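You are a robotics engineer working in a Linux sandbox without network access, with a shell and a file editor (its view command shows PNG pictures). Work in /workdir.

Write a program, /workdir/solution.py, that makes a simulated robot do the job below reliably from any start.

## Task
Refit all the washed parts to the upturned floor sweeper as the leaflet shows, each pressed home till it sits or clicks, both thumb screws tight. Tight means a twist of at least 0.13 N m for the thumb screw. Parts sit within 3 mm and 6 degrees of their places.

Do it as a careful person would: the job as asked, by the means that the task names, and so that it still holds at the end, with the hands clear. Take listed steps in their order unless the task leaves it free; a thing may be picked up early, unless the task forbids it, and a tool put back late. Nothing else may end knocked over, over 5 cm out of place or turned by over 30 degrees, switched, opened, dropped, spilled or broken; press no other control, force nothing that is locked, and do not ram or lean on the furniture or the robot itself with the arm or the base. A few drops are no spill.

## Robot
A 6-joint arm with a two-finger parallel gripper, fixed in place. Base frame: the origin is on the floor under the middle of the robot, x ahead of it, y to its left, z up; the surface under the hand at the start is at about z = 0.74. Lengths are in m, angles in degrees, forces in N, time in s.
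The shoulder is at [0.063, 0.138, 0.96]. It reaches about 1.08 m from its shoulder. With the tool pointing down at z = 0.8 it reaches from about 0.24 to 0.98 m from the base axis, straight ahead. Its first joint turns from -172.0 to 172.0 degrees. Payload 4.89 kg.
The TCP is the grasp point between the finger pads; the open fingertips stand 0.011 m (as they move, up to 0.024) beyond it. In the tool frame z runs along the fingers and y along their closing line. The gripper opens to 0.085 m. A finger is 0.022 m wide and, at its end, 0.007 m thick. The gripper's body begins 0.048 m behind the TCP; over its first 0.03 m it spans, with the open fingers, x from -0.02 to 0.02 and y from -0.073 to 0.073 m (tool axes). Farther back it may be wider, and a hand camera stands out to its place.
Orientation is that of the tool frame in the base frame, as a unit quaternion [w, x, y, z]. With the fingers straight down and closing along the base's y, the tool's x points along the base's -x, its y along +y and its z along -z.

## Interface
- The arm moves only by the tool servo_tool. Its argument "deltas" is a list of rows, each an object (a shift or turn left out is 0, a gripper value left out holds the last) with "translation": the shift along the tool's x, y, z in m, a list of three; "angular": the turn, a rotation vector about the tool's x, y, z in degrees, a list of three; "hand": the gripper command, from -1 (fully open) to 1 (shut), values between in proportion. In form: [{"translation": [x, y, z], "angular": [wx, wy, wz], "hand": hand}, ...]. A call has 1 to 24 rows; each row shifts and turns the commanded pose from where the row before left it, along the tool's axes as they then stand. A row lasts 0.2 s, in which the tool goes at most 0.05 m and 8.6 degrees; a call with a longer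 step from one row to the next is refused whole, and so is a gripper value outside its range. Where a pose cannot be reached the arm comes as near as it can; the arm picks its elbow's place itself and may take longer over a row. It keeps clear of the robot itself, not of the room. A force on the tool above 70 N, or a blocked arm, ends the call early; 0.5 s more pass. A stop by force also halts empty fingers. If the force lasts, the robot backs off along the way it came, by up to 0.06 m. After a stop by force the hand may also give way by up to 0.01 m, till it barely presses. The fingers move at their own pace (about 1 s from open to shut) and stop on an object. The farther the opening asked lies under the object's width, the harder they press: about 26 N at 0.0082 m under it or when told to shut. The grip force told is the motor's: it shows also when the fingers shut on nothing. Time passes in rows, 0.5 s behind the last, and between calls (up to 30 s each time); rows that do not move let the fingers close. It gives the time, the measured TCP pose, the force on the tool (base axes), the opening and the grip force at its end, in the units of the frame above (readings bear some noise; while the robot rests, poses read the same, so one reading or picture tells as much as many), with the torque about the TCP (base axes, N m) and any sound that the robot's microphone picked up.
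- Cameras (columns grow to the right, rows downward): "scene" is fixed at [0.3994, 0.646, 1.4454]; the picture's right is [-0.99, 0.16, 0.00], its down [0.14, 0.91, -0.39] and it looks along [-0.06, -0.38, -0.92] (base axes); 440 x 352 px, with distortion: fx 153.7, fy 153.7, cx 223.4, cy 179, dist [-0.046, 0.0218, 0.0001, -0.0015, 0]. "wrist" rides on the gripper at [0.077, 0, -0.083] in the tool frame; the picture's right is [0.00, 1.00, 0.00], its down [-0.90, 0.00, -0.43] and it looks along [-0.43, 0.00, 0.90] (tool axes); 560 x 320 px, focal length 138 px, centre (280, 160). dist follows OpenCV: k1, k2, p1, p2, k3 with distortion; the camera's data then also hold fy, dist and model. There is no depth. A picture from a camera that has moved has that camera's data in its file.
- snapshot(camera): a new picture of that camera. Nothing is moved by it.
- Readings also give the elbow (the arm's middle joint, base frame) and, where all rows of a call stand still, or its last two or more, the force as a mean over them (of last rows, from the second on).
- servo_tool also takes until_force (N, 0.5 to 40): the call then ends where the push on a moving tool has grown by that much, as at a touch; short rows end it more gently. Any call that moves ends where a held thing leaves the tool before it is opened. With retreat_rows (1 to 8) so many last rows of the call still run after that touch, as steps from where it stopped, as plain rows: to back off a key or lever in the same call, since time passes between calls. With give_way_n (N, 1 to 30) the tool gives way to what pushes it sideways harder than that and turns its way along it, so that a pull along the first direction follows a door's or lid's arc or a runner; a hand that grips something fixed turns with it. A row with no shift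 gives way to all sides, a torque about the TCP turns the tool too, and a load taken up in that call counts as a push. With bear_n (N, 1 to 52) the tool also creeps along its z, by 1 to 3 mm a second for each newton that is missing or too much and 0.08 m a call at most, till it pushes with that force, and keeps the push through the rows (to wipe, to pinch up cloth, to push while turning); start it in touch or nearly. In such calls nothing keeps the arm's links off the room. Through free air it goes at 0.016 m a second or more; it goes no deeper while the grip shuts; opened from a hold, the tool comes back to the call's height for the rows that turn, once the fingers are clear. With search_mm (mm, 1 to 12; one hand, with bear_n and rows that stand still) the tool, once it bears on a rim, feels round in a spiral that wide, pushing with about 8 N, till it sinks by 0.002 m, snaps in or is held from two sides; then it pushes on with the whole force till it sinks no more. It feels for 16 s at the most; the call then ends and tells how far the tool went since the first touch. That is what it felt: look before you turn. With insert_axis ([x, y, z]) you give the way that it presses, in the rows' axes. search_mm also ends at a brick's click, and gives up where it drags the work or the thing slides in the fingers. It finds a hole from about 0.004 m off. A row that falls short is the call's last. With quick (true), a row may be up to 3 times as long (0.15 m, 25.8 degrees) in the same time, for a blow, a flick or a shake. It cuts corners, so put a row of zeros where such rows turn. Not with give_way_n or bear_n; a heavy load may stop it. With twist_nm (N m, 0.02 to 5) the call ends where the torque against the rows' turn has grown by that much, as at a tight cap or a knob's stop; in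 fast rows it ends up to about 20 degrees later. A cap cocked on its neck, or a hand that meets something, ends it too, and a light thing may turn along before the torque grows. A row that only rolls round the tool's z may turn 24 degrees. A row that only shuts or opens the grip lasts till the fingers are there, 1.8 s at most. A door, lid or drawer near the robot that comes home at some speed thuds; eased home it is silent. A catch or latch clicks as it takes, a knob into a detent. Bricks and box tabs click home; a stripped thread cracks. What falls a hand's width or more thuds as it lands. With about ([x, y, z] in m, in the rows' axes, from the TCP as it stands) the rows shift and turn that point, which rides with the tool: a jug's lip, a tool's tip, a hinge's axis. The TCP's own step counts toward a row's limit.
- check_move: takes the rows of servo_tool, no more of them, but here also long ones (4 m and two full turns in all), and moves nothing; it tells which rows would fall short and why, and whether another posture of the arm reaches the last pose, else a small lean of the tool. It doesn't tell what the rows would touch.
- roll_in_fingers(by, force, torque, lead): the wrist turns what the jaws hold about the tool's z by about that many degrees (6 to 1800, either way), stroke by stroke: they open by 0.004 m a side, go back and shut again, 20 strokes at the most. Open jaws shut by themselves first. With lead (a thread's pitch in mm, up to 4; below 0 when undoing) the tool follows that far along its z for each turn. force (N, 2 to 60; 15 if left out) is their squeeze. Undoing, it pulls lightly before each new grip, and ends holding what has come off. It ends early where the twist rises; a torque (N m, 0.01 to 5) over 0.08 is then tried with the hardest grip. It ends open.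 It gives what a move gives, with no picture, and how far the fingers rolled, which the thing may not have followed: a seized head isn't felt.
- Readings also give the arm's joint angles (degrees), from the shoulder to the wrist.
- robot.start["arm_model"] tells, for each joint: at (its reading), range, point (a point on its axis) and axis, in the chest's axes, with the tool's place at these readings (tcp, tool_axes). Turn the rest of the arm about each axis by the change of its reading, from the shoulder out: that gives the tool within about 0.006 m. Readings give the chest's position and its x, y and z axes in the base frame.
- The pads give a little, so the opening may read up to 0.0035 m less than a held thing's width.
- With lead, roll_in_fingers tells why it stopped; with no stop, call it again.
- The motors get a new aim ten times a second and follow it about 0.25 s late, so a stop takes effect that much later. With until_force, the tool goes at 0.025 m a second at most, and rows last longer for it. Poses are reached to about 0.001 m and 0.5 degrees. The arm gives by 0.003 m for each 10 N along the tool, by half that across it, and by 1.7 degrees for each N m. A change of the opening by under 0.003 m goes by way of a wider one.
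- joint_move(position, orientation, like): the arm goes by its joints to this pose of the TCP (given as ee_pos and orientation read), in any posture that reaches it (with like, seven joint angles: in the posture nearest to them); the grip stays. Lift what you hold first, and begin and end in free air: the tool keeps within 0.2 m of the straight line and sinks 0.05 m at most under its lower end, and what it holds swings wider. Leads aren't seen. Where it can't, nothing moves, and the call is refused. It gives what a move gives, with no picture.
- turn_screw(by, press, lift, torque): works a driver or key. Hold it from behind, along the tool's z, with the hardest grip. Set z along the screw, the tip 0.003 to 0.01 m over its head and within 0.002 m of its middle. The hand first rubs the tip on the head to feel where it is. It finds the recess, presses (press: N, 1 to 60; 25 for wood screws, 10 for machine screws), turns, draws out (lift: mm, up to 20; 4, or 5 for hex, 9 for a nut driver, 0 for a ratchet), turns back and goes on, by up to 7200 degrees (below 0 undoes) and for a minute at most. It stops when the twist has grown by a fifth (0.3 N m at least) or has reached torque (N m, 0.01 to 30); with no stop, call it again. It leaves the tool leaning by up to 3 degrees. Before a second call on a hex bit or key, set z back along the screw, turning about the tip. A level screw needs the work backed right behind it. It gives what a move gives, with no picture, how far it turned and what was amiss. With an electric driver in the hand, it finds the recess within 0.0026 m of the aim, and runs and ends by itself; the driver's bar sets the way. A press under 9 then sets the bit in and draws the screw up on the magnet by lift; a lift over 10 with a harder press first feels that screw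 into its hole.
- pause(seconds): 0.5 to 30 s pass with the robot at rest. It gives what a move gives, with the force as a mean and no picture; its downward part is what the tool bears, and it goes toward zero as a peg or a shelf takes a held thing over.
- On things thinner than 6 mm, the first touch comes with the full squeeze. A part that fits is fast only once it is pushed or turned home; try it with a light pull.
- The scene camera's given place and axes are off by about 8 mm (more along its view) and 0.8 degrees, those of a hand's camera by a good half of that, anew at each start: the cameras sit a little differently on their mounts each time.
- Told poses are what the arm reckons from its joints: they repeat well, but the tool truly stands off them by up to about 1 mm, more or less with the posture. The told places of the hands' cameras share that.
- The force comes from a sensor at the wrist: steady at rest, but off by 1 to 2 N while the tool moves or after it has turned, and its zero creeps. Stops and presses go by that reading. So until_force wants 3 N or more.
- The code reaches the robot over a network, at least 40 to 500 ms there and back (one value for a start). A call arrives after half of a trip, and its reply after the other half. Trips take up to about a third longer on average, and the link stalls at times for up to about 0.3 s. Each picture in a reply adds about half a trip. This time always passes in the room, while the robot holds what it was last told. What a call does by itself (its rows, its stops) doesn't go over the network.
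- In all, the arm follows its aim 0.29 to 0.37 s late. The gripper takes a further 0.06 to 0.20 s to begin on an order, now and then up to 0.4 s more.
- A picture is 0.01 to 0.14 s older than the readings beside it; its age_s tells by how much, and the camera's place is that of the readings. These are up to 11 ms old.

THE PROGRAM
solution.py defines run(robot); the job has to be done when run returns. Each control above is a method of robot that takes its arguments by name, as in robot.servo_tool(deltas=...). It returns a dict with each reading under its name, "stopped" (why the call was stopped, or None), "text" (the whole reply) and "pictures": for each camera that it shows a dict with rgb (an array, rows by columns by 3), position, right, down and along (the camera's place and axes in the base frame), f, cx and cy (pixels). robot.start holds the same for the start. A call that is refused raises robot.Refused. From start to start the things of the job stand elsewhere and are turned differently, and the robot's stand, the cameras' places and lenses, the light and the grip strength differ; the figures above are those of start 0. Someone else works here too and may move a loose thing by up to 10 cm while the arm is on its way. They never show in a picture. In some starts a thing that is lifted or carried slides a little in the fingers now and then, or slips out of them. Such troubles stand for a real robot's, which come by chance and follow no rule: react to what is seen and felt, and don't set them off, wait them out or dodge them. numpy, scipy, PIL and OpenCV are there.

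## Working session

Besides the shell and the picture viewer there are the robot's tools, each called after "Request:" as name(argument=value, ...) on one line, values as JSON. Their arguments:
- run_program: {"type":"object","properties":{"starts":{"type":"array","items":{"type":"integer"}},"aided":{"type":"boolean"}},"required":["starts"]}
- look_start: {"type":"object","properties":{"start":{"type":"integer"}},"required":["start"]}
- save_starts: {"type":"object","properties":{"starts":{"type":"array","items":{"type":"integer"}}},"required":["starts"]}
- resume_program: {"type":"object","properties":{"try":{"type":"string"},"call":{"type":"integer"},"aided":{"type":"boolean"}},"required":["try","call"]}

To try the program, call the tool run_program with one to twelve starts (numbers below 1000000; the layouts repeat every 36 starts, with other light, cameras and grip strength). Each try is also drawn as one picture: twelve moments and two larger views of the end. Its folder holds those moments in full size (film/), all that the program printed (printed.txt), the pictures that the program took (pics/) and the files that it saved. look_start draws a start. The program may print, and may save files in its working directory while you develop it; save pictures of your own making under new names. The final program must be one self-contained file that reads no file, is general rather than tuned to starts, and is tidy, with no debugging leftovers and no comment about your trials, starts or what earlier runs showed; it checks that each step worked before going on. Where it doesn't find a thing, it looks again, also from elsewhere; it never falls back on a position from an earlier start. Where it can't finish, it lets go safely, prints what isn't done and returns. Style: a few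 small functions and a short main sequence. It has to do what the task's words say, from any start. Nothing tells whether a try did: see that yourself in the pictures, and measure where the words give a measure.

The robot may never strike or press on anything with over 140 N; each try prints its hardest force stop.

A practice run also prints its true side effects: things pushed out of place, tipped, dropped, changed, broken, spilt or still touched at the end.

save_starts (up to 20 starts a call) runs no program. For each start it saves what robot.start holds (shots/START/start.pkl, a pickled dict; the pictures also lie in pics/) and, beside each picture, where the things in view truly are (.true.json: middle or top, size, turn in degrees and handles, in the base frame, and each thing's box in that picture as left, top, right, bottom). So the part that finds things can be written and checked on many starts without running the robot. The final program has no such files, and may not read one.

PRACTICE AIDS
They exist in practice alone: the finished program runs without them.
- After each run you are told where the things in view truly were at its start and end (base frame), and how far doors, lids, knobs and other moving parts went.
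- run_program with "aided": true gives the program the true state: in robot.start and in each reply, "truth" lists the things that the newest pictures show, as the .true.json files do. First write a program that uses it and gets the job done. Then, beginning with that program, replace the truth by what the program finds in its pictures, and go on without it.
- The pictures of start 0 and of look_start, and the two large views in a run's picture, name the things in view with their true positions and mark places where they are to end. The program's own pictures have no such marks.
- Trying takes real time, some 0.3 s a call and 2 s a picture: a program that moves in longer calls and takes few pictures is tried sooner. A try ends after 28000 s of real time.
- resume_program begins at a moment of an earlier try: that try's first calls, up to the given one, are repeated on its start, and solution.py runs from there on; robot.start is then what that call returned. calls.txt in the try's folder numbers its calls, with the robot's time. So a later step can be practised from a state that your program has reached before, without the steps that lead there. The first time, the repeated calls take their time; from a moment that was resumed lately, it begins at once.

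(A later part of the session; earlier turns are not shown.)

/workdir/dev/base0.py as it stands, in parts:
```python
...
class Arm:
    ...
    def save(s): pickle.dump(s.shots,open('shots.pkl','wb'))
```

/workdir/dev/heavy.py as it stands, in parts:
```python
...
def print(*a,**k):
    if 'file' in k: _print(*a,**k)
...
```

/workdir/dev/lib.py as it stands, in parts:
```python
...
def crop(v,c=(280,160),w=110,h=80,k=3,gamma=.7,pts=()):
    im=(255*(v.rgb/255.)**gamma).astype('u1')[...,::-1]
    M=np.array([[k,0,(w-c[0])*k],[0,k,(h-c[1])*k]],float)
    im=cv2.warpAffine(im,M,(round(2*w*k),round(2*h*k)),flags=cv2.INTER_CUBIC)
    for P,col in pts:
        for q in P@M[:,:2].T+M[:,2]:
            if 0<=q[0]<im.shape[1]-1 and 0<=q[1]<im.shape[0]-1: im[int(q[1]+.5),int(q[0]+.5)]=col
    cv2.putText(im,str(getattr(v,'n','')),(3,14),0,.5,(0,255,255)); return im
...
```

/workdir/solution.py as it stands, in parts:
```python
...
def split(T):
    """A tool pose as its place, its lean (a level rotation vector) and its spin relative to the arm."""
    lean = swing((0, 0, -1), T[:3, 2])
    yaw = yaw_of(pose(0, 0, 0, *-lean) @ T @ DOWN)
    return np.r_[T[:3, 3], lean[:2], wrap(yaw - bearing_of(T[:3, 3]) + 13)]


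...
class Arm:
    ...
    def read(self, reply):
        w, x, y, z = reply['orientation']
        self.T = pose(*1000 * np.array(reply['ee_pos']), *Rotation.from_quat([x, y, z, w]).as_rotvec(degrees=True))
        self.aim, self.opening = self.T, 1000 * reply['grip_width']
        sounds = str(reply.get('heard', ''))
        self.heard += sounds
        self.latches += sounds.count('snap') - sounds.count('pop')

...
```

```bash
cd /workdir; cat > tmp/chk.py <<'P'
import numpy as np
from PIL import Image
# x y yaw of: sweeper, roller, cover, wheel, brush, screw, wheel, brush, screw, guard, wiper, caster, cup, lid
D={126:"424 456 45;412 467 -135;467 411 -135;496 550 45;560 446 163;513 457 93;329 384 -135;433 319 -75;422 367 -9;413 467 -135;379 500 -135;509 370 -135;352 528 45;352 528 -135",
127:"358 483 -47;371 495 -47;313 441 -47;289 580 -47;222 479 -170;357 394 130;451 408 -47;337 356 -167;269 487 -67;370 494 133;404 526 133;270 400 133;433 553 -47;433 553 -47",
128:"366 475 -41;377 486 -41;325 428 138;465 409 139;355 335 -41;373 386 22;288 565 139;240 450 79;277 471 -87;377 487 -41;408 522 -41;286 384 138;434 551 -42;434 551 -41",
129:"559 414 -52;572 423 128;511 376 -52;499 517 -52;527 289 -171;550 326 136;645 332 128;423 421 -170;471 426 87;572 424 128;609 453 -52;465 339 129;639 478 -52;640 478 129",
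130:"397 454 -46;410 465 134;351 411 -46;490 380 134;377 327 -167;308 457 176;327 550 134;261 448 -169;396 365 -130;408 465 134;442 498 -46;309 370 -46;471 524 133;471 524 -47",
131:"470 529 -46;482 540 134;425 486 134;400 625 134;447 390 -46;381 532 36;564 455 135;331 511 -45;470 440 -105;482 540 -46;515 573 -46;383 445 -46;543 600 -46;544 600 -46",
132:"532 472 -43;544 482 137;491 427 -43;630 404 -43;397 458 -165;537 383 -136;456 564 -43;529 336 80;443 470 167;543 484 -43;575 518 138;450 383 -43;601 547 -43;602 547 137",
133:"536 382 -45;548 393 -45;492 338 -45;631 310 135;397 362 -46;447 384 -92;465 477 135;527 246 74;538 293 31;548 393 -45;581 426 -45;451 297 -45;609 454 -45;609 454 135",
134:"472 455 -48;484 465 132;424 413 131;405 553 131;447 328 -169;383 461 4;562 377 132;335 454 -170;468 366 19;484 465 -48;519 497 -48;381 374 132;548 523 -48;548 523 -48",
135:"431 415 -47;444 426 133;385 373 133;523 339 133;406 276 -47;342 419 -106;362 512 -47;291 399 -47;429 326 110;443 426 -47;477 458 133;343 332 133;506 484 133;505 484 -47",
136:"547 412 -43;559 423 137;504 366 137;644 343 -43;412 399 -163;458 411 34;472 504 137;534 284 -163;552 323 -103;558 424 -43;590 458 -43;465 324 137;617 486 -43;617 486 137",
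137:"369 484 -46;380 495 -46;324 441 -46;462 410 134;349 356 -167;369 395 74;298 580 134;229 466 -46;280 487 113;380 495 134;414 527 134;282 400 -46;442 555 -46;442 555 -46"}
K='roller cover wheel brush screw wheel brush screw guard wiper caster cup lid'.split()
P=dict(roller=(0,16),cover=(0,-62),wheel=(118,16),brush=(84,-106),screw=(64,-62),guard=(0,16),wiper=(0,63),caster=(0,-121),cup=(0,102),lid=(0,102))
R=lambda a:np.array([[np.cos(a),-np.sin(a)],[np.sin(a),np.cos(a)]])
for s,t in D.items():
    a=np.array([r.split() for r in t.split(';')],float); e=[];g=[]
    for k,r in zip(K,a[1:]):
        c=r[:2]+(R(np.radians(r[2]))@(0,7) if k=='brush' else 0)   # hub of the three-armed brush, not its box's middle
        q=R(-np.radians(a[0,2]))@(c-a[0,:2]); e.append((np.hypot(abs(q[0])-P[k][0],q[1]-P[k][1]),k))
        p=120 if k=='brush' else 180
        if k!='screw': g.append(abs((r[2]-a[0,2]+p/2)%p-p/2))
    print(s,'worst %.1f mm (%s)'%max(e),'turn',max(g))
W=Image.new('RGB',(1600,900))
for i,s in enumerate(D):
    im=Image.open(f'/workdir/runs/044_start{s}/pics/'+sorted(f for f in __import__('os').listdir(f'/workdir/runs/044_start{s}/pics') if f.endswith('wrist.png'))[-1])
    im=Image.open(sorted(__import__('glob').glob(f'/workdir/runs/044_start{s}/film/*.png'))[-1])
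    W.paste(im.crop((120,60,520,360)),(i%4*400,i//4*300))
W.save('/workdir/tmp/a.png')
P
./py tmp/chk.py; cmp solution.py runs/044_start126/solution.py && echo same
```

```text
126 worst 1.4 mm (cover) turn 2.0
127 worst 1.7 mm (roller) turn 3.0
128 worst 1.5 mm (lid) turn 1.0
129 worst 1.4 mm (caster) turn 2.0
130 worst 1.5 mm (roller) turn 3.0
131 worst 0.6 mm (lid) turn 1.0
132 worst 2.0 mm (roller) turn 3.0
133 worst 1.2 mm (wheel) turn 1.0
134 worst 2.0 mm (cover) turn 2.0
135 worst 1.3 mm (roller) turn 0.0
136 worst 1.3 mm (roller) turn 0.0
137 worst 0.9 mm (brush) turn 1.0
same
```

View /workdir/tmp/a.png

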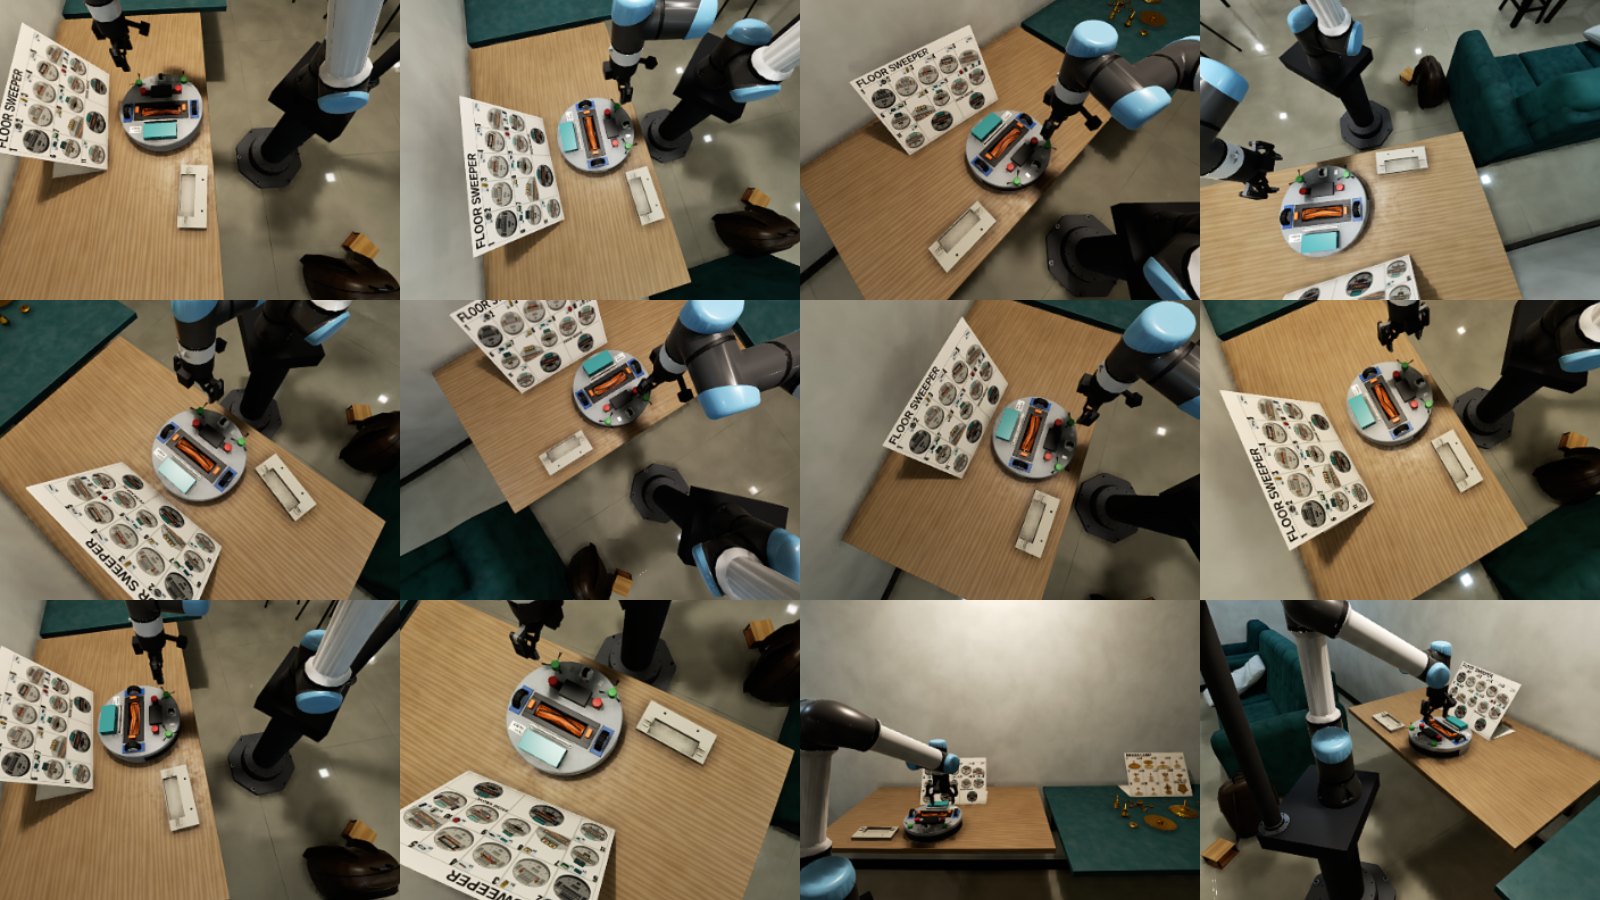

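Request:
run_program(starts=[138,139,140,141,142,143,144,145,146,147,148,149])

```text
start 138: the program ran to its end; ended at 1446 s after 452 calls; force stops 0; side effects: none; picture: runs/045_start138/film.png
truly, at the start (base frame, m): floor sweeper body middle [0.505, 0.419, 0.776], turned -48.0 degrees; roller bearing middle [0.469, 0.724, 0.754], turned -156.0 degrees; roller bearing middle [0.414, 0.864, 0.754], turned -59.0 degrees; brush roller middle [0.07, 0.672, 0.757], turned 88.0 degrees; battery pack middle [0.192, 0.76, 0.758], turned 89.0 degrees; battery cover middle [0.314, 0.603, 0.747], turned -49.0 degrees; pleated filter middle [0.873, 0.334, 0.757], turned 32.0 degrees; pleated filter middle [0.395, 0.638, 0.757], turned -149.0 degrees; wheel unit middle [0.607, 0.213, 0.769], turned 33.0 degrees; corner brush middle [0.362, 0.734, 0.751], turned -73.0 degrees; thumb screw middle [0.313, 0.888, 0.756], turned -70.0 degrees; wheel unit middle [0.775, 0.191, 0.769], turned 135.0 degrees; corner brush middle [0.952, 0.407, 0.751], turned 6.0 degrees; thumb screw middle [0.25, 0.618, 0.752], turned -88.0 degrees; roller guard middle [0.775, 0.019, 0.753], turned 117.0 degrees; wiper strip middle [0.598, 0.138, 0.753], turned -45.0 degrees
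truly, at the end (base frame, m): floor sweeper body middle [0.502, 0.419, 0.776], turned -48.0 degrees; brush roller middle [0.515, 0.429, 0.79], turned -48.0 degrees; battery cover middle [0.458, 0.377, 0.809], turned 132.0 degrees; wheel unit middle [0.435, 0.517, 0.804], turned 132.0 degrees; corner brush middle [0.366, 0.417, 0.813], turned -169.0 degrees; thumb screw middle [0.499, 0.33, 0.809], turned -179.0 degrees; wheel unit middle [0.593, 0.342, 0.804], turned 132.0 degrees; corner brush middle [0.486, 0.284, 0.813], turned 73.0 degrees; thumb screw middle [0.414, 0.425, 0.809], turned -107.0 degrees; roller guard middle [0.514, 0.43, 0.807], turned 132.0 degrees; wiper strip middle [0.549, 0.461, 0.807], turned -48.0 degrees; front caster middle [0.412, 0.338, 0.811], turned 132.0 degrees; dust cup middle [0.578, 0.487, 0.792], turned 132.0 degrees; dust cup lid middle [0.578, 0.488, 0.818], turned 132.0 degrees; leaflet middle [0.723, 0.61, 0.873], turned -42.0 degrees; roller holder middle [0.222, 0.547, 0.753], turned -45.0 degrees
All parts are in place and both screws are tight. All latches hold.

start 139: the program ran to its end; ended at 1760 s after 513 calls; force stops 0; side effects: none; picture: runs/045_start139/film.png
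truly, at the start (base frame, m): floor sweeper body middle [0.607, 0.151, 0.776], turned -89.0 degrees; roller bearing middle [0.641, 0.336, 0.754], turned 6.0 degrees; roller bearing middle [0.627, 0.447, 0.754], turned 77.0 degrees; brush roller middle [0.488, 0.452, 0.762], turned -94.0 degrees; battery pack middle [0.733, 0.358, 0.758], turned -92.0 degrees; battery cover middle [0.566, 0.432, 0.747], turned -88.0 degrees; pleated filter middle [0.755, -0.342, 0.757], turned -21.0 degrees; pleated filter middle [0.69, 0.575, 0.757], turned 157.0 degrees; wheel unit middle [0.891, -0.269, 0.769], turned -51.0 degrees; corner brush middle [0.545, 0.642, 0.751], turned -112.0 degrees; thumb screw middle [0.625, 0.489, 0.756], turned -173.0 degrees; wheel unit middle [0.578, -0.085, 0.769], turned -124.0 degrees; corner brush middle [0.737, -0.258, 0.751], turned -92.0 degrees; thumb screw middle [0.42, 0.209, 0.756], turned -125.0 degrees; roller guard middle [0.467, -0.119, 0.753], turned -92.0 degrees; wiper strip middle [0.536, -0.332, 0.753], turned 39.0 degrees
truly, at the end (base frame, m): floor sweeper body middle [0.607, 0.15, 0.776], turned -89.0 degrees; brush roller middle [0.624, 0.151, 0.79], turned -89.0 degrees; battery cover middle [0.545, 0.15, 0.809], turned -89.0 degrees; wheel unit middle [0.625, 0.032, 0.804], turned -89.0 degrees; corner brush middle [0.505, 0.071, 0.813], turned 151.0 degrees; thumb screw middle [0.546, 0.085, 0.809], turned 96.0 degrees; wheel unit middle [0.621, 0.268, 0.804], turned -89.0 degrees; corner brush middle [0.493, 0.232, 0.813], turned -90.0 degrees; thumb screw middle [0.544, 0.213, 0.809], turned -148.0 degrees; roller guard middle [0.623, 0.15, 0.807], turned 91.0 degrees; wiper strip middle [0.67, 0.151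, 0.807], turned 91.0 degrees; front caster middle [0.486, 0.148, 0.811], turned -89.0 degrees; dust cup middle [0.709, 0.152, 0.792], turned -89.0 degrees; dust cup lid middle [0.709, 0.152, 0.818], turned -89.0 degrees; leaflet middle [0.898, 0.147, 0.873], turned -95.0 degrees; roller holder middle [0.469, 0.453, 0.753], turned -93.0 degrees
guard: it does not sit at its height
All parts are in place and both screws are tight. All latches hold.

start 140: the program ran to its end; ended at 1487 s after 474 calls; force stops 0; side effects: none; picture: runs/045_start140/film.png
truly, at the start (base frame, m): floor sweeper body middle [0.45, 0.453, 0.776], turned -48.0 degrees; roller bearing middle [0.424, 0.886, 0.754], turned -36.0 degrees; roller bearing middle [0.266, 0.746, 0.754], turned -175.0 degrees; brush roller middle [0.156, 0.605, 0.762], turned -41.0 degrees; battery pack middle [0.459, 0.807, 0.758], turned -7.0 degrees; battery cover middle [0.26, 0.628, 0.747], turned -58.0 degrees; pleated filter middle [0.901, 0.157, 0.757], turned 143.0 degrees; pleated filter middle [0.187, 0.753, 0.757], turned 36.0 degrees; wheel unit middle [0.705, 0.367, 0.769], turned -88.0 degrees; corner brush middle [0.372, 0.739, 0.751], turned -69.0 degrees; thumb screw middle [0.271, 0.818, 0.756], turned -98.0 degrees; wheel unit middle [0.613, 0.297, 0.769], turned -105.0 degrees; corner brush middle [0.809, 0.275, 0.751], turned -123.0 degrees; thumb screw middle [0.112, 0.736, 0.756], turned -141.0 degrees; roller guard middle [0.651, 0.108, 0.753], turned 153.0 degrees; wiper strip middle [0.685, 0.197, 0.753], turned -46.0 degrees
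truly, at the end (base frame, m): floor sweeper body middle [0.449, 0.45, 0.776], turned -48.0 degrees; roller bearing middle [0.407, 0.52, 0.786], turned 132.0 degrees; brush roller middle [0.461, 0.461, 0.79], turned 132.0 degrees; battery cover middle [0.403, 0.408, 0.809], turned 132.0 degrees; wheel unit middle [0.54, 0.374, 0.804], turned -48.0 degrees; corner brush middle [0.425, 0.324, 0.813], turned -167.0 degrees; thumb screw middle [0.446, 0.361, 0.809], turned -169.0 degrees; wheel unit middle [0.381, 0.548, 0.804], turned -48.0 degrees; corner brush middle [0.312, 0.448, 0.813], turned -167.0 degrees; thumb screw middle [0.36, 0.456, 0.809], turned 98.0 degrees; roller guard middle [0.461, 0.461, 0.807], turned 132.0 degrees; wiper strip middle [0.495, 0.493, 0.807], turned -48.0 degrees; front caster middle [0.359, 0.369, 0.811], turned -47.0 degrees; dust cup middle [0.524, 0.519, 0.792], turned 132.0 degrees; dust cup lid middle [0.524, 0.519, 0.818], turned -47.0 degrees; roller holder middle [0.144, 0.592, 0.753], turned -42.0 degrees
wheel: it slipped out of the fingers
brush: the fingers missed it
All parts are in place and both screws are tight. All latches hold.

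start 141: the program ran to its end; ended at 1480 s after 439 calls; force stops 0; side effects: none; picture: runs/045_start141/film.png
truly, at the start (base frame, m): floor sweeper body middle [0.375, 0.437, 0.776], turned -42.0 degrees; roller bearing middle [0.27, 0.606, 0.754], turned 157.0 degrees; roller bearing middle [0.222, 0.819, 0.754], turned -57.0 degrees; brush roller middle [0.129, 0.595, 0.762], turned -45.0 degrees; battery pack middle [0.334, 0.777, 0.758], turned -172.0 degrees; battery cover middle [0.155, 0.664, 0.747], turned 136.0 degrees; pleated filter middle [0.604, 0.047, 0.757], turned 97.0 degrees; pleated filter middle [0.253, 0.953, 0.757], turned -97.0 degrees; wheel unit middle [0.803, 0.361, 0.769], turned -139.0 degrees; corner brush middle [0.226, 0.73, 0.751], turned -46.0 degrees; thumb screw middle [0.295, 0.71, 0.756], turned -37.0 degrees; wheel unit middle [0.611, 0.392, 0.769], turned -44.0 degrees; corner brush middle [0.658, 0.321, 0.751], turned -85.0 degrees; thumb screw middle [0.14, 0.467, 0.756], turned -142.0 degrees; roller guard middle [0.522, 0.187, 0.753], turned -41.0 degrees; wiper strip middle [0.735, 0.119, 0.753], turned 155.0 degrees
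truly, at the end (base frame, m): floor sweeper body middle [0.375, 0.436, 0.776], turned -42.0 degrees; brush roller middle [0.386, 0.447, 0.79], turned 138.0 degrees; battery cover middle [0.333, 0.39, 0.809], turned -42.0 degrees; wheel unit middle [0.473, 0.369, 0.804], turned -42.0 degrees; corner brush middle [0.361, 0.296, 0.813], turned -42.0 degrees; thumb screw middle [0.381, 0.347, 0.809], turned -163.0 degrees; wheel unit middle [0.298, 0.528, 0.804], turned -42.0 degrees; corner brush middle [0.237, 0.409, 0.813], turned -43.0 degrees; thumb screw middle [0.286, 0.433, 0.809], turned -144.0 degrees; roller guard middle [0.386, 0.448, 0.807], turned -42.0 degrees; wiper strip middle [0.417, 0.483, 0.807], turned 138.0 degrees; front caster middle [0.294, 0.347, 0.811], turned 138.0 degrees; dust cup middle [0.443, 0.512, 0.792], turned -42.0 degrees; dust cup lid middle [0.443, 0.512, 0.818], turned 138.0 degrees; roller holder middle [0.115, 0.582, 0.753], turned -45.0 degrees
lid: the fingers missed it
All parts are in place and both screws are tight. All latches hold.

start 142: the program ran to its end; ended at 1345 s after 393 calls; force stops 0; side effects: none; picture: runs/045_start142/film.png
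truly, at the start (base frame, m): floor sweeper body middle [0.352, 0.402, 0.776], turned -41.0 degrees; roller bearing middle [0.121, 0.727, 0.754], turned 133.0 degrees; roller bearing middle [0.058, 0.482, 0.754], turned 55.0 degrees; brush roller middle [0.074, 0.595, 0.762], turned -45.0 degrees; battery pack middle [0.116, 0.886, 0.758], turned 74.0 degrees; battery cover middle [0.169, 0.608, 0.747], turned -45.0 degrees; pleated filter middle [0.723, 0.434, 0.757], turned -55.0 degrees; pleated filter middle [0.244, 0.717, 0.757], turned -14.0 degrees; wheel unit middle [0.56, 0.289, 0.769], turned 33.0 degrees; corner brush middle [0.286, 0.643, 0.751], turned -54.0 degrees; thumb screw middle [0.127, 0.456, 0.756], turned 97.0 degrees; wheel unit middle [0.857, 0.234, 0.769], turned -35.0 degrees; corner brush middle [0.741, 0.307, 0.751], turned -140.0 degrees; thumb screw middle [-0.045, 0.581, 0.756], turned -153.0 degrees; roller guard middle [0.463, 0.122, 0.753], turned -41.0 degrees; wiper strip middle [0.506, 0.204, 0.753], turned -42.0 degrees
truly, at the end (base frame, m): floor sweeper body middle [0.352, 0.402, 0.776], turned -41.0 degrees; brush roller middle [0.364, 0.414, 0.79], turned 139.0 degrees; battery cover middle [0.311, 0.355, 0.809], turned 139.0 degrees; wheel unit middle [0.274, 0.491, 0.804], turned 139.0 degrees; corner brush middle [0.215, 0.371, 0.813], turned -41.0 degrees; thumb screw middle [0.263, 0.397, 0.809], turned -179.0 degrees; wheel unit middle [0.452, 0.336, 0.804], turned -41.0 degrees; corner brush middle [0.342, 0.261, 0.813], turned -40.0 degrees; thumb screw middle [0.36, 0.313, 0.809], turned -129.0 degrees; roller guard middle [0.363, 0.414, 0.807], turned -41.0 degrees; wiper strip middle [0.394, 0.449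, 0.807], turned -41.0 degrees; front caster middle [0.273, 0.31, 0.811], turned -41.0 degrees; dust cup middle [0.419, 0.479, 0.792], turned 139.0 degrees; dust cup lid middle [0.419, 0.478, 0.818], turned -41.0 degrees
All parts are in place and both screws are tight. All latches hold.

start 143: the program ran to its end; ended at 1457 s after 450 calls; force stops 0; side effects: none; picture: runs/045_start143/film.png
truly, at the start (base frame, m): floor sweeper body middle [0.509, 0.351, 0.776], turned -44.0 degrees; roller bearing middle [0.336, 0.675, 0.754], turned -63.0 degrees; roller bearing middle [0.414, 0.576, 0.754], turned -68.0 degrees; brush roller middle [0.235, 0.491, 0.762], turned -47.0 degrees; battery pack middle [0.354, 0.867, 0.758], turned -141.0 degrees; battery cover middle [0.345, 0.55, 0.747], turned -44.0 degrees; pleated filter middle [0.837, 0.038, 0.757], turned 141.0 degrees; pleated filter middle [0.26, 0.763, 0.757], turned 4.0 degrees; wheel unit middle [0.812, 0.244, 0.769], turned -136.0 degrees; corner brush middle [0.22, 0.66, 0.751], turned 73.0 degrees; thumb screw middle [0.068, 0.619, 0.756], turned 96.0 degrees; wheel unit middle [0.728, 0.282, 0.769], turned -45.0 degrees; thumb screw middle [0.107, 0.581, 0.756], turned -170.0 degrees; roller guard middle [0.694, -0.029, 0.753], turned 127.0 degrees; wiper strip middle [0.66, 0.133, 0.753], turned -34.0 degrees; front caster middle [0.32, 0.795, 0.761], turned 131.0 degrees
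truly, at the end (base frame, m): floor sweeper body middle [0.509, 0.351, 0.776], turned -44.0 degrees; brush roller middle [0.52, 0.362, 0.79], turned 136.0 degrees; battery cover middle [0.467, 0.306, 0.809], turned 136.0 degrees; wheel unit middle [0.605, 0.281, 0.804], turned -44.0 degrees; corner brush middle [0.382, 0.331, 0.813], turned 76.0 degrees; thumb screw middle [0.512, 0.262, 0.809], turned 125.0 degrees; wheel unit middle [0.435, 0.444, 0.804], turned -44.0 degrees; corner brush middle [0.503, 0.215, 0.813], turned 76.0 degrees; thumb screw middle [0.42, 0.35, 0.809], turned 125.0 degrees; roller guard middle [0.52, 0.362, 0.807], turned -44.0 degrees; wiper strip middle [0.552, 0.396, 0.807], turned -44.0 degrees; front caster middle [0.425, 0.263, 0.811], turned 136.0 degrees; dust cup middle [0.579, 0.425, 0.792], turned -44.0 degrees; dust cup lid middle [0.58, 0.425, 0.818], turned 136.0 degrees; leaflet middle [0.724, 0.544, 0.873], turned -52.0 degrees; roller holder middle [0.224, 0.48, 0.753], turned -48.0 degrees
guard: the fingers missed it
brush: it slipped out of the fingers
All parts are in place and both screws are tight. All latches hold.

start 144: the program ran to its end; ended at 1333 s after 416 calls; force stops 0; side effects: none; picture: runs/045_start144/film.png
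truly, at the start (base frame, m): floor sweeper body middle [0.395, 0.452, 0.776], turned -45.0 degrees; roller bearing middle [0.108, 0.483, 0.754], turned 17.0 degrees; roller bearing middle [0.323, 0.695, 0.754], turned -75.0 degrees; brush roller middle [0.134, 0.603, 0.762], turned -44.0 degrees; battery pack middle [0.212, 0.679, 0.758], turned -6.0 degrees; battery cover middle [-0.026, 0.747, 0.747], turned 59.0 degrees; pleated filter middle [0.808, 0.18, 0.757], turned 146.0 degrees; pleated filter middle [0.358, 0.765, 0.757], turned -115.0 degrees; wheel unit middle [0.633, 0.37, 0.769], turned 76.0 degrees; corner brush middle [0.21, 0.869, 0.751], turned 175.0 degrees; thumb screw middle [0.177, 0.482, 0.756], turned -47.0 degrees; wheel unit middle [0.811, 0.421, 0.769], turned -101.0 degrees; corner brush middle [0.742, 0.223, 0.751], turned -117.0 degrees; thumb screw middle [0.17, 0.758, 0.756], turned -179.0 degrees; roller guard middle [0.514, 0.138, 0.753], turned -40.0 degrees; wiper strip middle [0.695, 0.275, 0.753], turned -145.0 degrees
truly, at the end (base frame, m): floor sweeper body middle [0.395, 0.452, 0.776], turned -45.0 degrees; roller bearing middle [0.35, 0.52, 0.786], turned -45.0 degrees; brush roller middle [0.406, 0.462, 0.79], turned 135.0 degrees; battery cover middle [0.351, 0.408, 0.809], turned -45.0 degrees; wheel unit middle [0.323, 0.547, 0.804], turned 135.0 degrees; corner brush middle [0.386, 0.316, 0.813], turned 75.0 degrees; thumb screw middle [0.306, 0.453, 0.809], turned 143.0 degrees; wheel unit middle [0.49, 0.38, 0.804], turned -45.0 degrees; corner brush middle [0.259, 0.443, 0.813], turned -165.0 degrees; thumb screw middle [0.396, 0.363, 0.809], turned 118.0 degrees; roller guard middle [0.406, 0.463, 0.807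], turned 135.0 degrees; wiper strip middle [0.439, 0.497, 0.807], turned 135.0 degrees; front caster middle [0.309, 0.366, 0.811], turned 135.0 degrees; dust cup middle [0.467, 0.524, 0.792], turned 135.0 degrees; dust cup lid middle [0.467, 0.524, 0.818], turned -45.0 degrees; roller holder middle [0.122, 0.591, 0.753], turned -45.0 degrees
guard: the fingers missed it
All parts are in place and both screws are tight. All latches hold.

start 145: the program ran to its end; ended at 1418 s after 433 calls; force stops 0; side effects: none; picture: runs/045_start145/film.png
truly, at the start (base frame, m): floor sweeper body middle [0.394, 0.401, 0.776], turned -43.0 degrees; roller bearing middle [0.447, 0.856, 0.754], turned 102.0 degrees; roller bearing middle [0.364, 0.823, 0.754], turned 119.0 degrees; brush roller middle [0.16, 0.556, 0.762], turned -45.0 degrees; battery pack middle [0.329, 0.889, 0.758], turned -120.0 degrees; battery cover middle [0.228, 0.605, 0.747], turned -51.0 degrees; pleated filter middle [0.709, 0.109, 0.757], turned 124.0 degrees; pleated filter middle [0.038, 0.662, 0.757], turned -46.0 degrees; wheel unit middle [0.724, 0.3, 0.769], turned -42.0 degrees; corner brush middle [0.228, 0.864, 0.751], turned -46.0 degrees; thumb screw middle [0.238, 0.74, 0.756], turned -120.0 degrees; wheel unit middle [0.789, 0.423, 0.769], turned -54.0 degrees; corner brush middle [0.898, 0.302, 0.751], turned -103.0 degrees; thumb screw middle [0.262, 0.656, 0.756], turned -117.0 degrees; roller guard middle [0.601, 0.083, 0.753], turned 127.0 degrees; wiper strip middle [0.567, 0.231, 0.753], turned -44.0 degrees
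truly, at the end (base frame, m): floor sweeper body middle [0.388, 0.401, 0.776], turned -45.0 degrees; brush roller middle [0.4, 0.411, 0.79], turned 135.0 degrees; battery cover middle [0.344, 0.358, 0.809], turned 136.0 degrees; wheel unit middle [0.316, 0.496, 0.804], turned -45.0 degrees; corner brush middle [0.249, 0.38, 0.813], turned -46.0 degrees; thumb screw middle [0.39, 0.312, 0.809], turned -77.0 degrees; wheel unit middle [0.483, 0.329, 0.804], turned -45.0 degrees; corner brush middle [0.368, 0.261, 0.813], turned -44.0 degrees; thumb screw middle [0.299, 0.402, 0.809], turned -88.0 degrees; roller guard middle [0.4, 0.412, 0.807], turned 135.0 degrees; wiper strip middle [0.433, 0.445, 0.807], turned -45.0 degrees; front caster middle [0.303, 0.315, 0.811], turned 135.0 degrees; dust cup middle [0.461, 0.473, 0.792], turned 135.0 degrees; dust cup lid middle [0.461, 0.473, 0.818], turned -45.0 degrees; roller holder middle [0.148, 0.544, 0.753], turned -46.0 degrees
All parts are in place and both screws are tight. All latches hold.

start 146: the program ran to its end; ended at 1400 s after 445 calls; force stops 0; side effects: none; picture: runs/045_start146/film.png
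truly, at the start (base frame, m): floor sweeper body middle [0.395, 0.452, 0.776], turned -45.0 degrees; roller bearing middle [0.271, 0.863, 0.754], turned -119.0 degrees; roller bearing middle [0.256, 0.806, 0.754], turned 162.0 degrees; brush roller middle [0.124, 0.593, 0.762], turned -53.0 degrees; battery pack middle [0.2, 0.768, 0.758], turned -29.0 degrees; battery cover middle [0.223, 0.623, 0.747], turned -44.0 degrees; pleated filter middle [0.429, 0.205, 0.757], turned 115.0 degrees; pleated filter middle [-0.036, 0.72, 0.757], turned 59.0 degrees; wheel unit middle [0.717, 0.178, 0.769], turned 43.0 degrees; corner brush middle [0.286, 0.692, 0.751], turned 41.0 degrees; thumb screw middle [0.344, 0.666, 0.756], turned -59.0 degrees; wheel unit middle [0.656, 0.41, 0.769], turned -130.0 degrees; corner brush middle [0.708, 0.333, 0.751], turned -121.0 degrees; thumb screw middle [0.278, 0.308, 0.756], turned 21.0 degrees; roller guard middle [0.555, 0.117, 0.753], turned -45.0 degrees; wiper strip middle [0.562, 0.209, 0.753], turned -57.0 degrees
truly, at the end (base frame, m): floor sweeper body middle [0.392, 0.451, 0.776], turned -47.0 degrees; brush roller middle [0.404, 0.461, 0.79], turned 133.0 degrees; battery cover middle [0.347, 0.409, 0.809], turned 134.0 degrees; wheel unit middle [0.323, 0.548, 0.804], turned 134.0 degrees; corner brush middle [0.252, 0.434, 0.813], turned -47.0 degrees; thumb screw middle [0.391, 0.362, 0.809], turned -135.0 degrees; wheel unit middle [0.485, 0.376, 0.804], turned -46.0 degrees; corner brush middle [0.371, 0.324, 0.813], turned -168.0 degrees; thumb screw middle [0.303, 0.455, 0.809], turned -27.0 degrees; roller guard middle [0.404, 0.462, 0.807], turned -47.0 degrees; wiper strip middle [0.438, 0.494,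 0.807], turned -47.0 degrees; front caster middle [0.304, 0.368, 0.811], turned 134.0 degrees; dust cup middle [0.466, 0.521, 0.792], turned 133.0 degrees; dust cup lid middle [0.467, 0.521, 0.818], turned -47.0 degrees; roller holder middle [0.112, 0.584, 0.753], turned -53.0 degrees; leaflet middle [0.561, 0.712, 0.873], turned -48.0 degrees
bearing: the fingers missed it
All parts are in place and both screws are tight. All latches hold.

start 147: the program ran to its end; ended at 1390 s after 413 calls; force stops 0; side effects: none; picture: runs/045_start147/film.png
truly, at the start (base frame, m): floor sweeper body middle [0.434, 0.494, 0.776], turned -44.0 degrees; roller bearing middle [0.073, 0.78, 0.754], turned -120.0 degrees; roller bearing middle [0.34, 0.757, 0.754], turned 108.0 degrees; brush roller middle [0.15, 0.651, 0.762], turned -44.0 degrees; battery pack middle [0.42, 0.912, 0.758], turned 147.0 degrees; battery cover middle [0.236, 0.665, 0.747], turned -48.0 degrees; pleated filter middle [0.908, 0.225, 0.757], turned 4.0 degrees; pleated filter middle [0.2, 0.884, 0.757], turned -14.0 degrees; wheel unit middle [0.74, 0.317, 0.769], turned -32.0 degrees; corner brush middle [0.255, 0.792, 0.751], turned -52.0 degrees; thumb screw middle [0.125, 0.545, 0.756], turned 116.0 degrees; wheel unit middle [0.668, 0.405, 0.769], turned -44.0 degrees; corner brush middle [0.866, 0.481, 0.751], turned 140.0 degrees; thumb screw middle [0.213, 0.454, 0.756], turned -130.0 degrees; roller guard middle [0.534, 0.208, 0.753], turned -51.0 degrees; wiper strip middle [0.671, 0.197, 0.753], turned -47.0 degrees
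truly, at the end (base frame, m): floor sweeper body middle [0.433, 0.494, 0.776], turned -44.0 degrees; brush roller middle [0.443, 0.504, 0.79], turned 136.0 degrees; battery cover middle [0.39, 0.448, 0.809], turned 136.0 degrees; wheel unit middle [0.529, 0.424, 0.804], turned -44.0 degrees; corner brush middle [0.294, 0.47, 0.813], turned -44.0 degrees; thumb screw middle [0.436, 0.404, 0.809], turned 161.0 degrees; wheel unit middle [0.358, 0.586, 0.804], turned -44.0 degrees; corner brush middle [0.419, 0.365, 0.813], turned -163.0 degrees; thumb screw middle [0.344, 0.493, 0.809], turned -155.0 degrees; roller guard middle [0.444, 0.505, 0.807], turned -44.0 degrees; wiper strip middle [0.476, 0.539, 0.807], turned -44.0 degrees; front caster middle [0.349, 0.406, 0.811], turned -44.0 degrees; dust cup middle [0.503, 0.567, 0.792], turned -44.0 degrees; dust cup lid middle [0.503, 0.567, 0.818], turned -44.0 degrees; leaflet middle [0.631, 0.731, 0.873], turned -47.0 degrees; roller holder middle [0.138, 0.639, 0.753], turned -45.0 degrees
All parts are in place and both screws are tight. All latches hold.

start 148: the program ran to its end; ended at 1354 s after 435 calls; force stops 0; side effects: none; picture: runs/045_start148/film.png
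truly, at the start (base frame, m): floor sweeper body middle [0.446, 0.343, 0.776], turned -43.0 degrees; roller bearing middle [0.272, 0.459, 0.754], turned -124.0 degrees; roller bearing middle [0.342, 0.665, 0.754], turned 29.0 degrees; brush roller middle [0.175, 0.463, 0.762], turned -49.0 degrees; battery pack middle [0.381, 0.59, 0.758], turned -33.0 degrees; battery cover middle [0.349, 0.758, 0.747], turned -138.0 degrees; pleated filter middle [0.738, 0.139, 0.757], turned 131.0 degrees; pleated filter middle [0.233, 0.677, 0.757], turned 171.0 degrees; wheel unit middle [0.713, 0.078, 0.769], turned 45.0 degrees; corner brush middle [0.269, 0.559, 0.751], turned -28.0 degrees; thumb screw middle [0.312, 0.479, 0.756], turned 26.0 degrees; wheel unit middle [0.723, 0.283, 0.769], turned -154.0 degrees; corner brush middle [0.801, -0.001, 0.751], turned -56.0 degrees; thumb screw middle [0.337, 0.185, 0.756], turned 78.0 degrees; roller guard middle [0.54, 0.036, 0.753], turned -45.0 degrees; wiper strip middle [0.605, 0.094, 0.753], turned 143.0 degrees
truly, at the end (base frame, m): floor sweeper body middle [0.445, 0.342, 0.776], turned -43.0 degrees; roller bearing middle [0.398, 0.408, 0.786], turned 137.0 degrees; brush roller middle [0.456, 0.354, 0.79], turned 137.0 degrees; battery cover middle [0.402, 0.297, 0.809], turned 137.0 degrees; wheel unit middle [0.369, 0.434, 0.804], turned 137.0 degrees; corner brush middle [0.318, 0.32, 0.813], turned 76.0 degrees; thumb screw middle [0.45, 0.253, 0.809], turned 116.0 degrees; wheel unit middle [0.543, 0.274, 0.804], turned -43.0 degrees; corner brush middle [0.433, 0.214, 0.813], turned -163.0 degrees; thumb screw middle [0.356, 0.34, 0.809], turned 116.0 degrees; roller guard middle [0.456, 0.354,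 0.807], turned -43.0 degrees; wiper strip middle [0.488, 0.388, 0.807], turned 137.0 degrees; front caster middle [0.363, 0.253, 0.811], turned 137.0 degrees; dust cup middle [0.515, 0.417, 0.792], turned -43.0 degrees; dust cup lid middle [0.514, 0.417, 0.818], turned 137.0 degrees; roller holder middle [0.162, 0.451, 0.753], turned -49.0 degrees
wheel: it slipped out of the fingers
All parts are in place and both screws are tight. All latches hold.

start 149: the program ran to its end; ended at 1494 s after 443 calls; force stops 0; side effects: none; picture: runs/045_start149/film.png
truly, at the start (base frame, m): floor sweeper body middle [0.44, 0.401, 0.776], turned -45.0 degrees; roller bearing middle [0.325, 0.8, 0.754], turned 34.0 degrees; roller bearing middle [0.417, 0.698, 0.754], turned -178.0 degrees; brush roller middle [0.123, 0.789, 0.757], turned -28.0 degrees; battery pack middle [0.36, 0.892, 0.758], turned 144.0 degrees; battery cover middle [0.248, 0.592, 0.747], turned -48.0 degrees; pleated filter middle [0.525, 0.158, 0.757], turned -44.0 degrees; pleated filter middle [0.402, 0.78, 0.757], turned 178.0 degrees; wheel unit middle [0.733, 0.216, 0.769], turned -116.0 degrees; corner brush middle [0.277, 0.683, 0.751], turned -62.0 degrees; thumb screw middle [0.203, 0.435, 0.756], turned -91.0 degrees; wheel unit middle [0.676, 0.322, 0.769], turned -61.0 degrees; corner brush middle [0.774, 0.291, 0.751], turned -79.0 degrees; thumb screw middle [0.178, 0.523, 0.76], turned -140.0 degrees; roller guard middle [0.612, 0.044, 0.753], turned 133.0 degrees; wiper strip middle [0.573, 0.212, 0.753], turned -50.0 degrees
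truly, at the end (base frame, m): floor sweeper body middle [0.44, 0.402, 0.776], turned -45.0 degrees; brush roller middle [0.451, 0.414, 0.79], turned 135.0 degrees; battery cover middle [0.397, 0.359, 0.809], turned 135.0 degrees; wheel unit middle [0.535, 0.331, 0.804], turned -45.0 degrees; corner brush middle [0.301, 0.381, 0.813], turned -46.0 degrees; thumb screw middle [0.351, 0.403, 0.809], turned -155.0 degrees; wheel unit middle [0.367, 0.497, 0.804], turned -44.0 degrees; corner brush middle [0.432, 0.266, 0.813], turned 75.0 degrees; thumb screw middle [0.442, 0.313, 0.809], turned -134.0 degrees; roller guard middle [0.451, 0.414, 0.807], turned 135.0 degrees; wiper strip middle [0.484, 0.447, 0.807], turned -45.0 degrees; front caster middle [0.355, 0.316, 0.811], turned -44.0 degrees; dust cup middle [0.512, 0.475, 0.792], turned -45.0 degrees; dust cup lid middle [0.512, 0.475, 0.818], turned 135.0 degrees; roller holder middle [0.151, 0.547, 0.753], turned -45.0 degrees
filter: the fingers missed it
All parts are in place and both screws are tight. All latches hold.
```

```bash
cd /workdir; ./py - <<'P'
import re
t=open('/workdir/tmp/chk.py').read()
new='''D={138:"502 419 -48;515 429 -48;458 377 132;435 517 132;366 417 -169;499 330 -179;593 342 132;486 284 73;414 425 -107;514 430 132;549 461 -48;412 338 132;578 487 132;578 488 132",
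139:"607 150 -89;624 151 -89;545 150 -89;625 32 -89;505 71 151;546 85 96;621 268 -89;493 232 -90;544 213 -148;623 150 91;670 151 91;486 148 -89;709 152 -89;709 152 -89",
140:"449 450 -48;461 461 132;403 408 132;540 374 -48;425 324 -167;446 361 -169;381 548 -48;312 448 -167;360 456 98;461 461 132;495 493 -48;359 369 -47;524 519 132;524 519 -47",
141:"375 436 -42;386 447 138;333 390 -42;473 369 -42;361 296 -42;381 347 -163;298 528 -42;237 409 -43;286 433 -144;386 448 -42;417 483 138;294 347 138;443 512 -42;443 512 138",
142:"352 402 -41;364 414 139;311 355 139;274 491 139;215 371 -41;263 397 -179;452 336 -41;342 261 -40;360 313 -129;363 414 -41;394 449 -41;273 310 -41;419 479 139;419 478 -41",
143:"509 351 -44;520 362 136;467 306 136;605 281 -44;382 331 76;512 262 125;435 444 -44;503 215 76;420 350 125;520 362 -44;552 396 -44;425 263 136;579 425 -44;580 425 136",
144:"395 452 -45;406 462 135;351 408 -45;323 547 135;386 316 75;306 453 143;490 380 -45;259 443 -165;396 363 118;406 463 135;439 497 135;309 366 135;467 524 135;467 524 -45",
145:"388 401 -45;400 411 135;344 358 136;316 496 -45;249 380 -46;390 312 -77;483 329 -45;368 261 -44;299 402 -88;400 412 135;433 445 -45;303 315 135;461 473 135;461 473 -45",
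146:"392 451 -47;404 461 133;347 409 134;323 548 134;252 434 -47;391 362 -135;485 376 -46;371 324 -168;303 455 -27;404 462 -47;438 494 -47;304 368 134;466 521 133;467 521 -47",
147:"433 494 -44;443 504 136;390 448 136;529 424 -44;294 470 -44;436 404 161;358 586 -44;419 365 -163;344 493 -155;444 505 -44;476 539 -44;349 406 -44;503 567 -44;503 567 -44",
148:"445 342 -43;456 354 137;402 297 137;369 434 137;318 320 76;450 253 116;543 274 -43;433 214 -163;356 340 116;456 354 -43;488 388 137;363 253 137;515 417 -43;514 417 137",
149:"440 402 -45;451 414 135;397 359 135;535 331 -45;301 381 -46;351 403 -155;367 497 -44;432 266 75;442 313 -134;451 414 135;484 447 -45;355 316 -44;512 475 -45;512 475 135"}
'''
t=re.sub(r'D=\{.*?\}\n',lambda m:new,t,1,flags=re.S).replace('044_','045_').replace("W.save(","W.resize((1280,720)).save(")
exec(t)
P
cmp solution.py runs/045_start138/solution.py && echo same; cat runs/04[45]_*/printed.txt | sed 's/^[a-z]*: //' | sort | uniq -c; grep -l ":" runs/04[45]_*/printed.txt | wc -l; grep -n -i "start [0-9]\|trial\|debug\|truth\|open(" solution.py; tail -18 solution.py
```

```text
138 worst 2.1 mm (cover) turn 1.0
139 worst 1.2 mm (roller) turn 1.0
140 worst 1.2 mm (wiper) turn 1.0
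141 worst 1.2 mm (wheel) turn 1.0
142 worst 1.5 mm (roller) turn 1.0
143 worst 1.1 mm (cover) turn 0.0
144 worst 1.4 mm (roller) turn 0.0
145 worst 1.5 mm (roller) turn 1.0
146 worst 1.4 mm (brush) turn 1.0
147 worst 1.9 mm (wheel) turn 1.0
148 worst 1.1 mm (wheel) turn 1.0
149 worst 1.2 mm (cover) turn 1.0
same
     24 All parts are in place and both screws are tight. All latches hold.
      1 it did not click
      2 it does not sit at its height
      3 it slipped out of the fingers
      1 something is in the way of the fingers
      9 the fingers missed it
13
            return
        bench.upset.add(step.kind)
    raise Trouble(f'the {step.kind} could not be fitted')


def run(robot):
    bench, done, latched = Bench(robot), [], True
    try:
        bench.find_sweeper()
        bench.survey()
        for step in STEPS:
            refit(bench, step)
            done.append(step)
            latched &= relatch(bench, done)
        print('All parts are in place and both screws are tight.', 'All latches hold.' if latched else 'A latch has let go and is not fast.')
    except Exception as trouble:
        print(f'Stopped: {trouble}. Not fitted:', ', '.join(step.kind for step in STEPS[len(done):]))
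    stand_clear(bench)<stdin>:16: DeprecationWarning: 'count' is passed as positional argument
```

View /workdir/tmp/a.png

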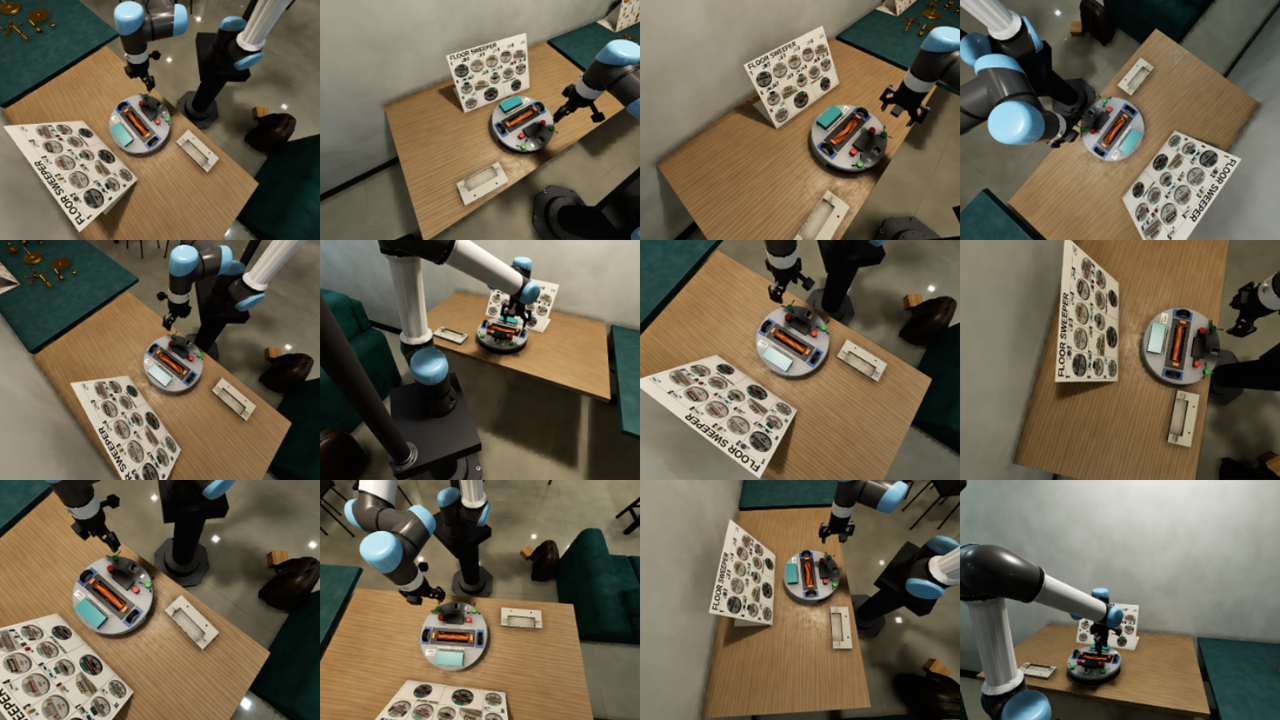

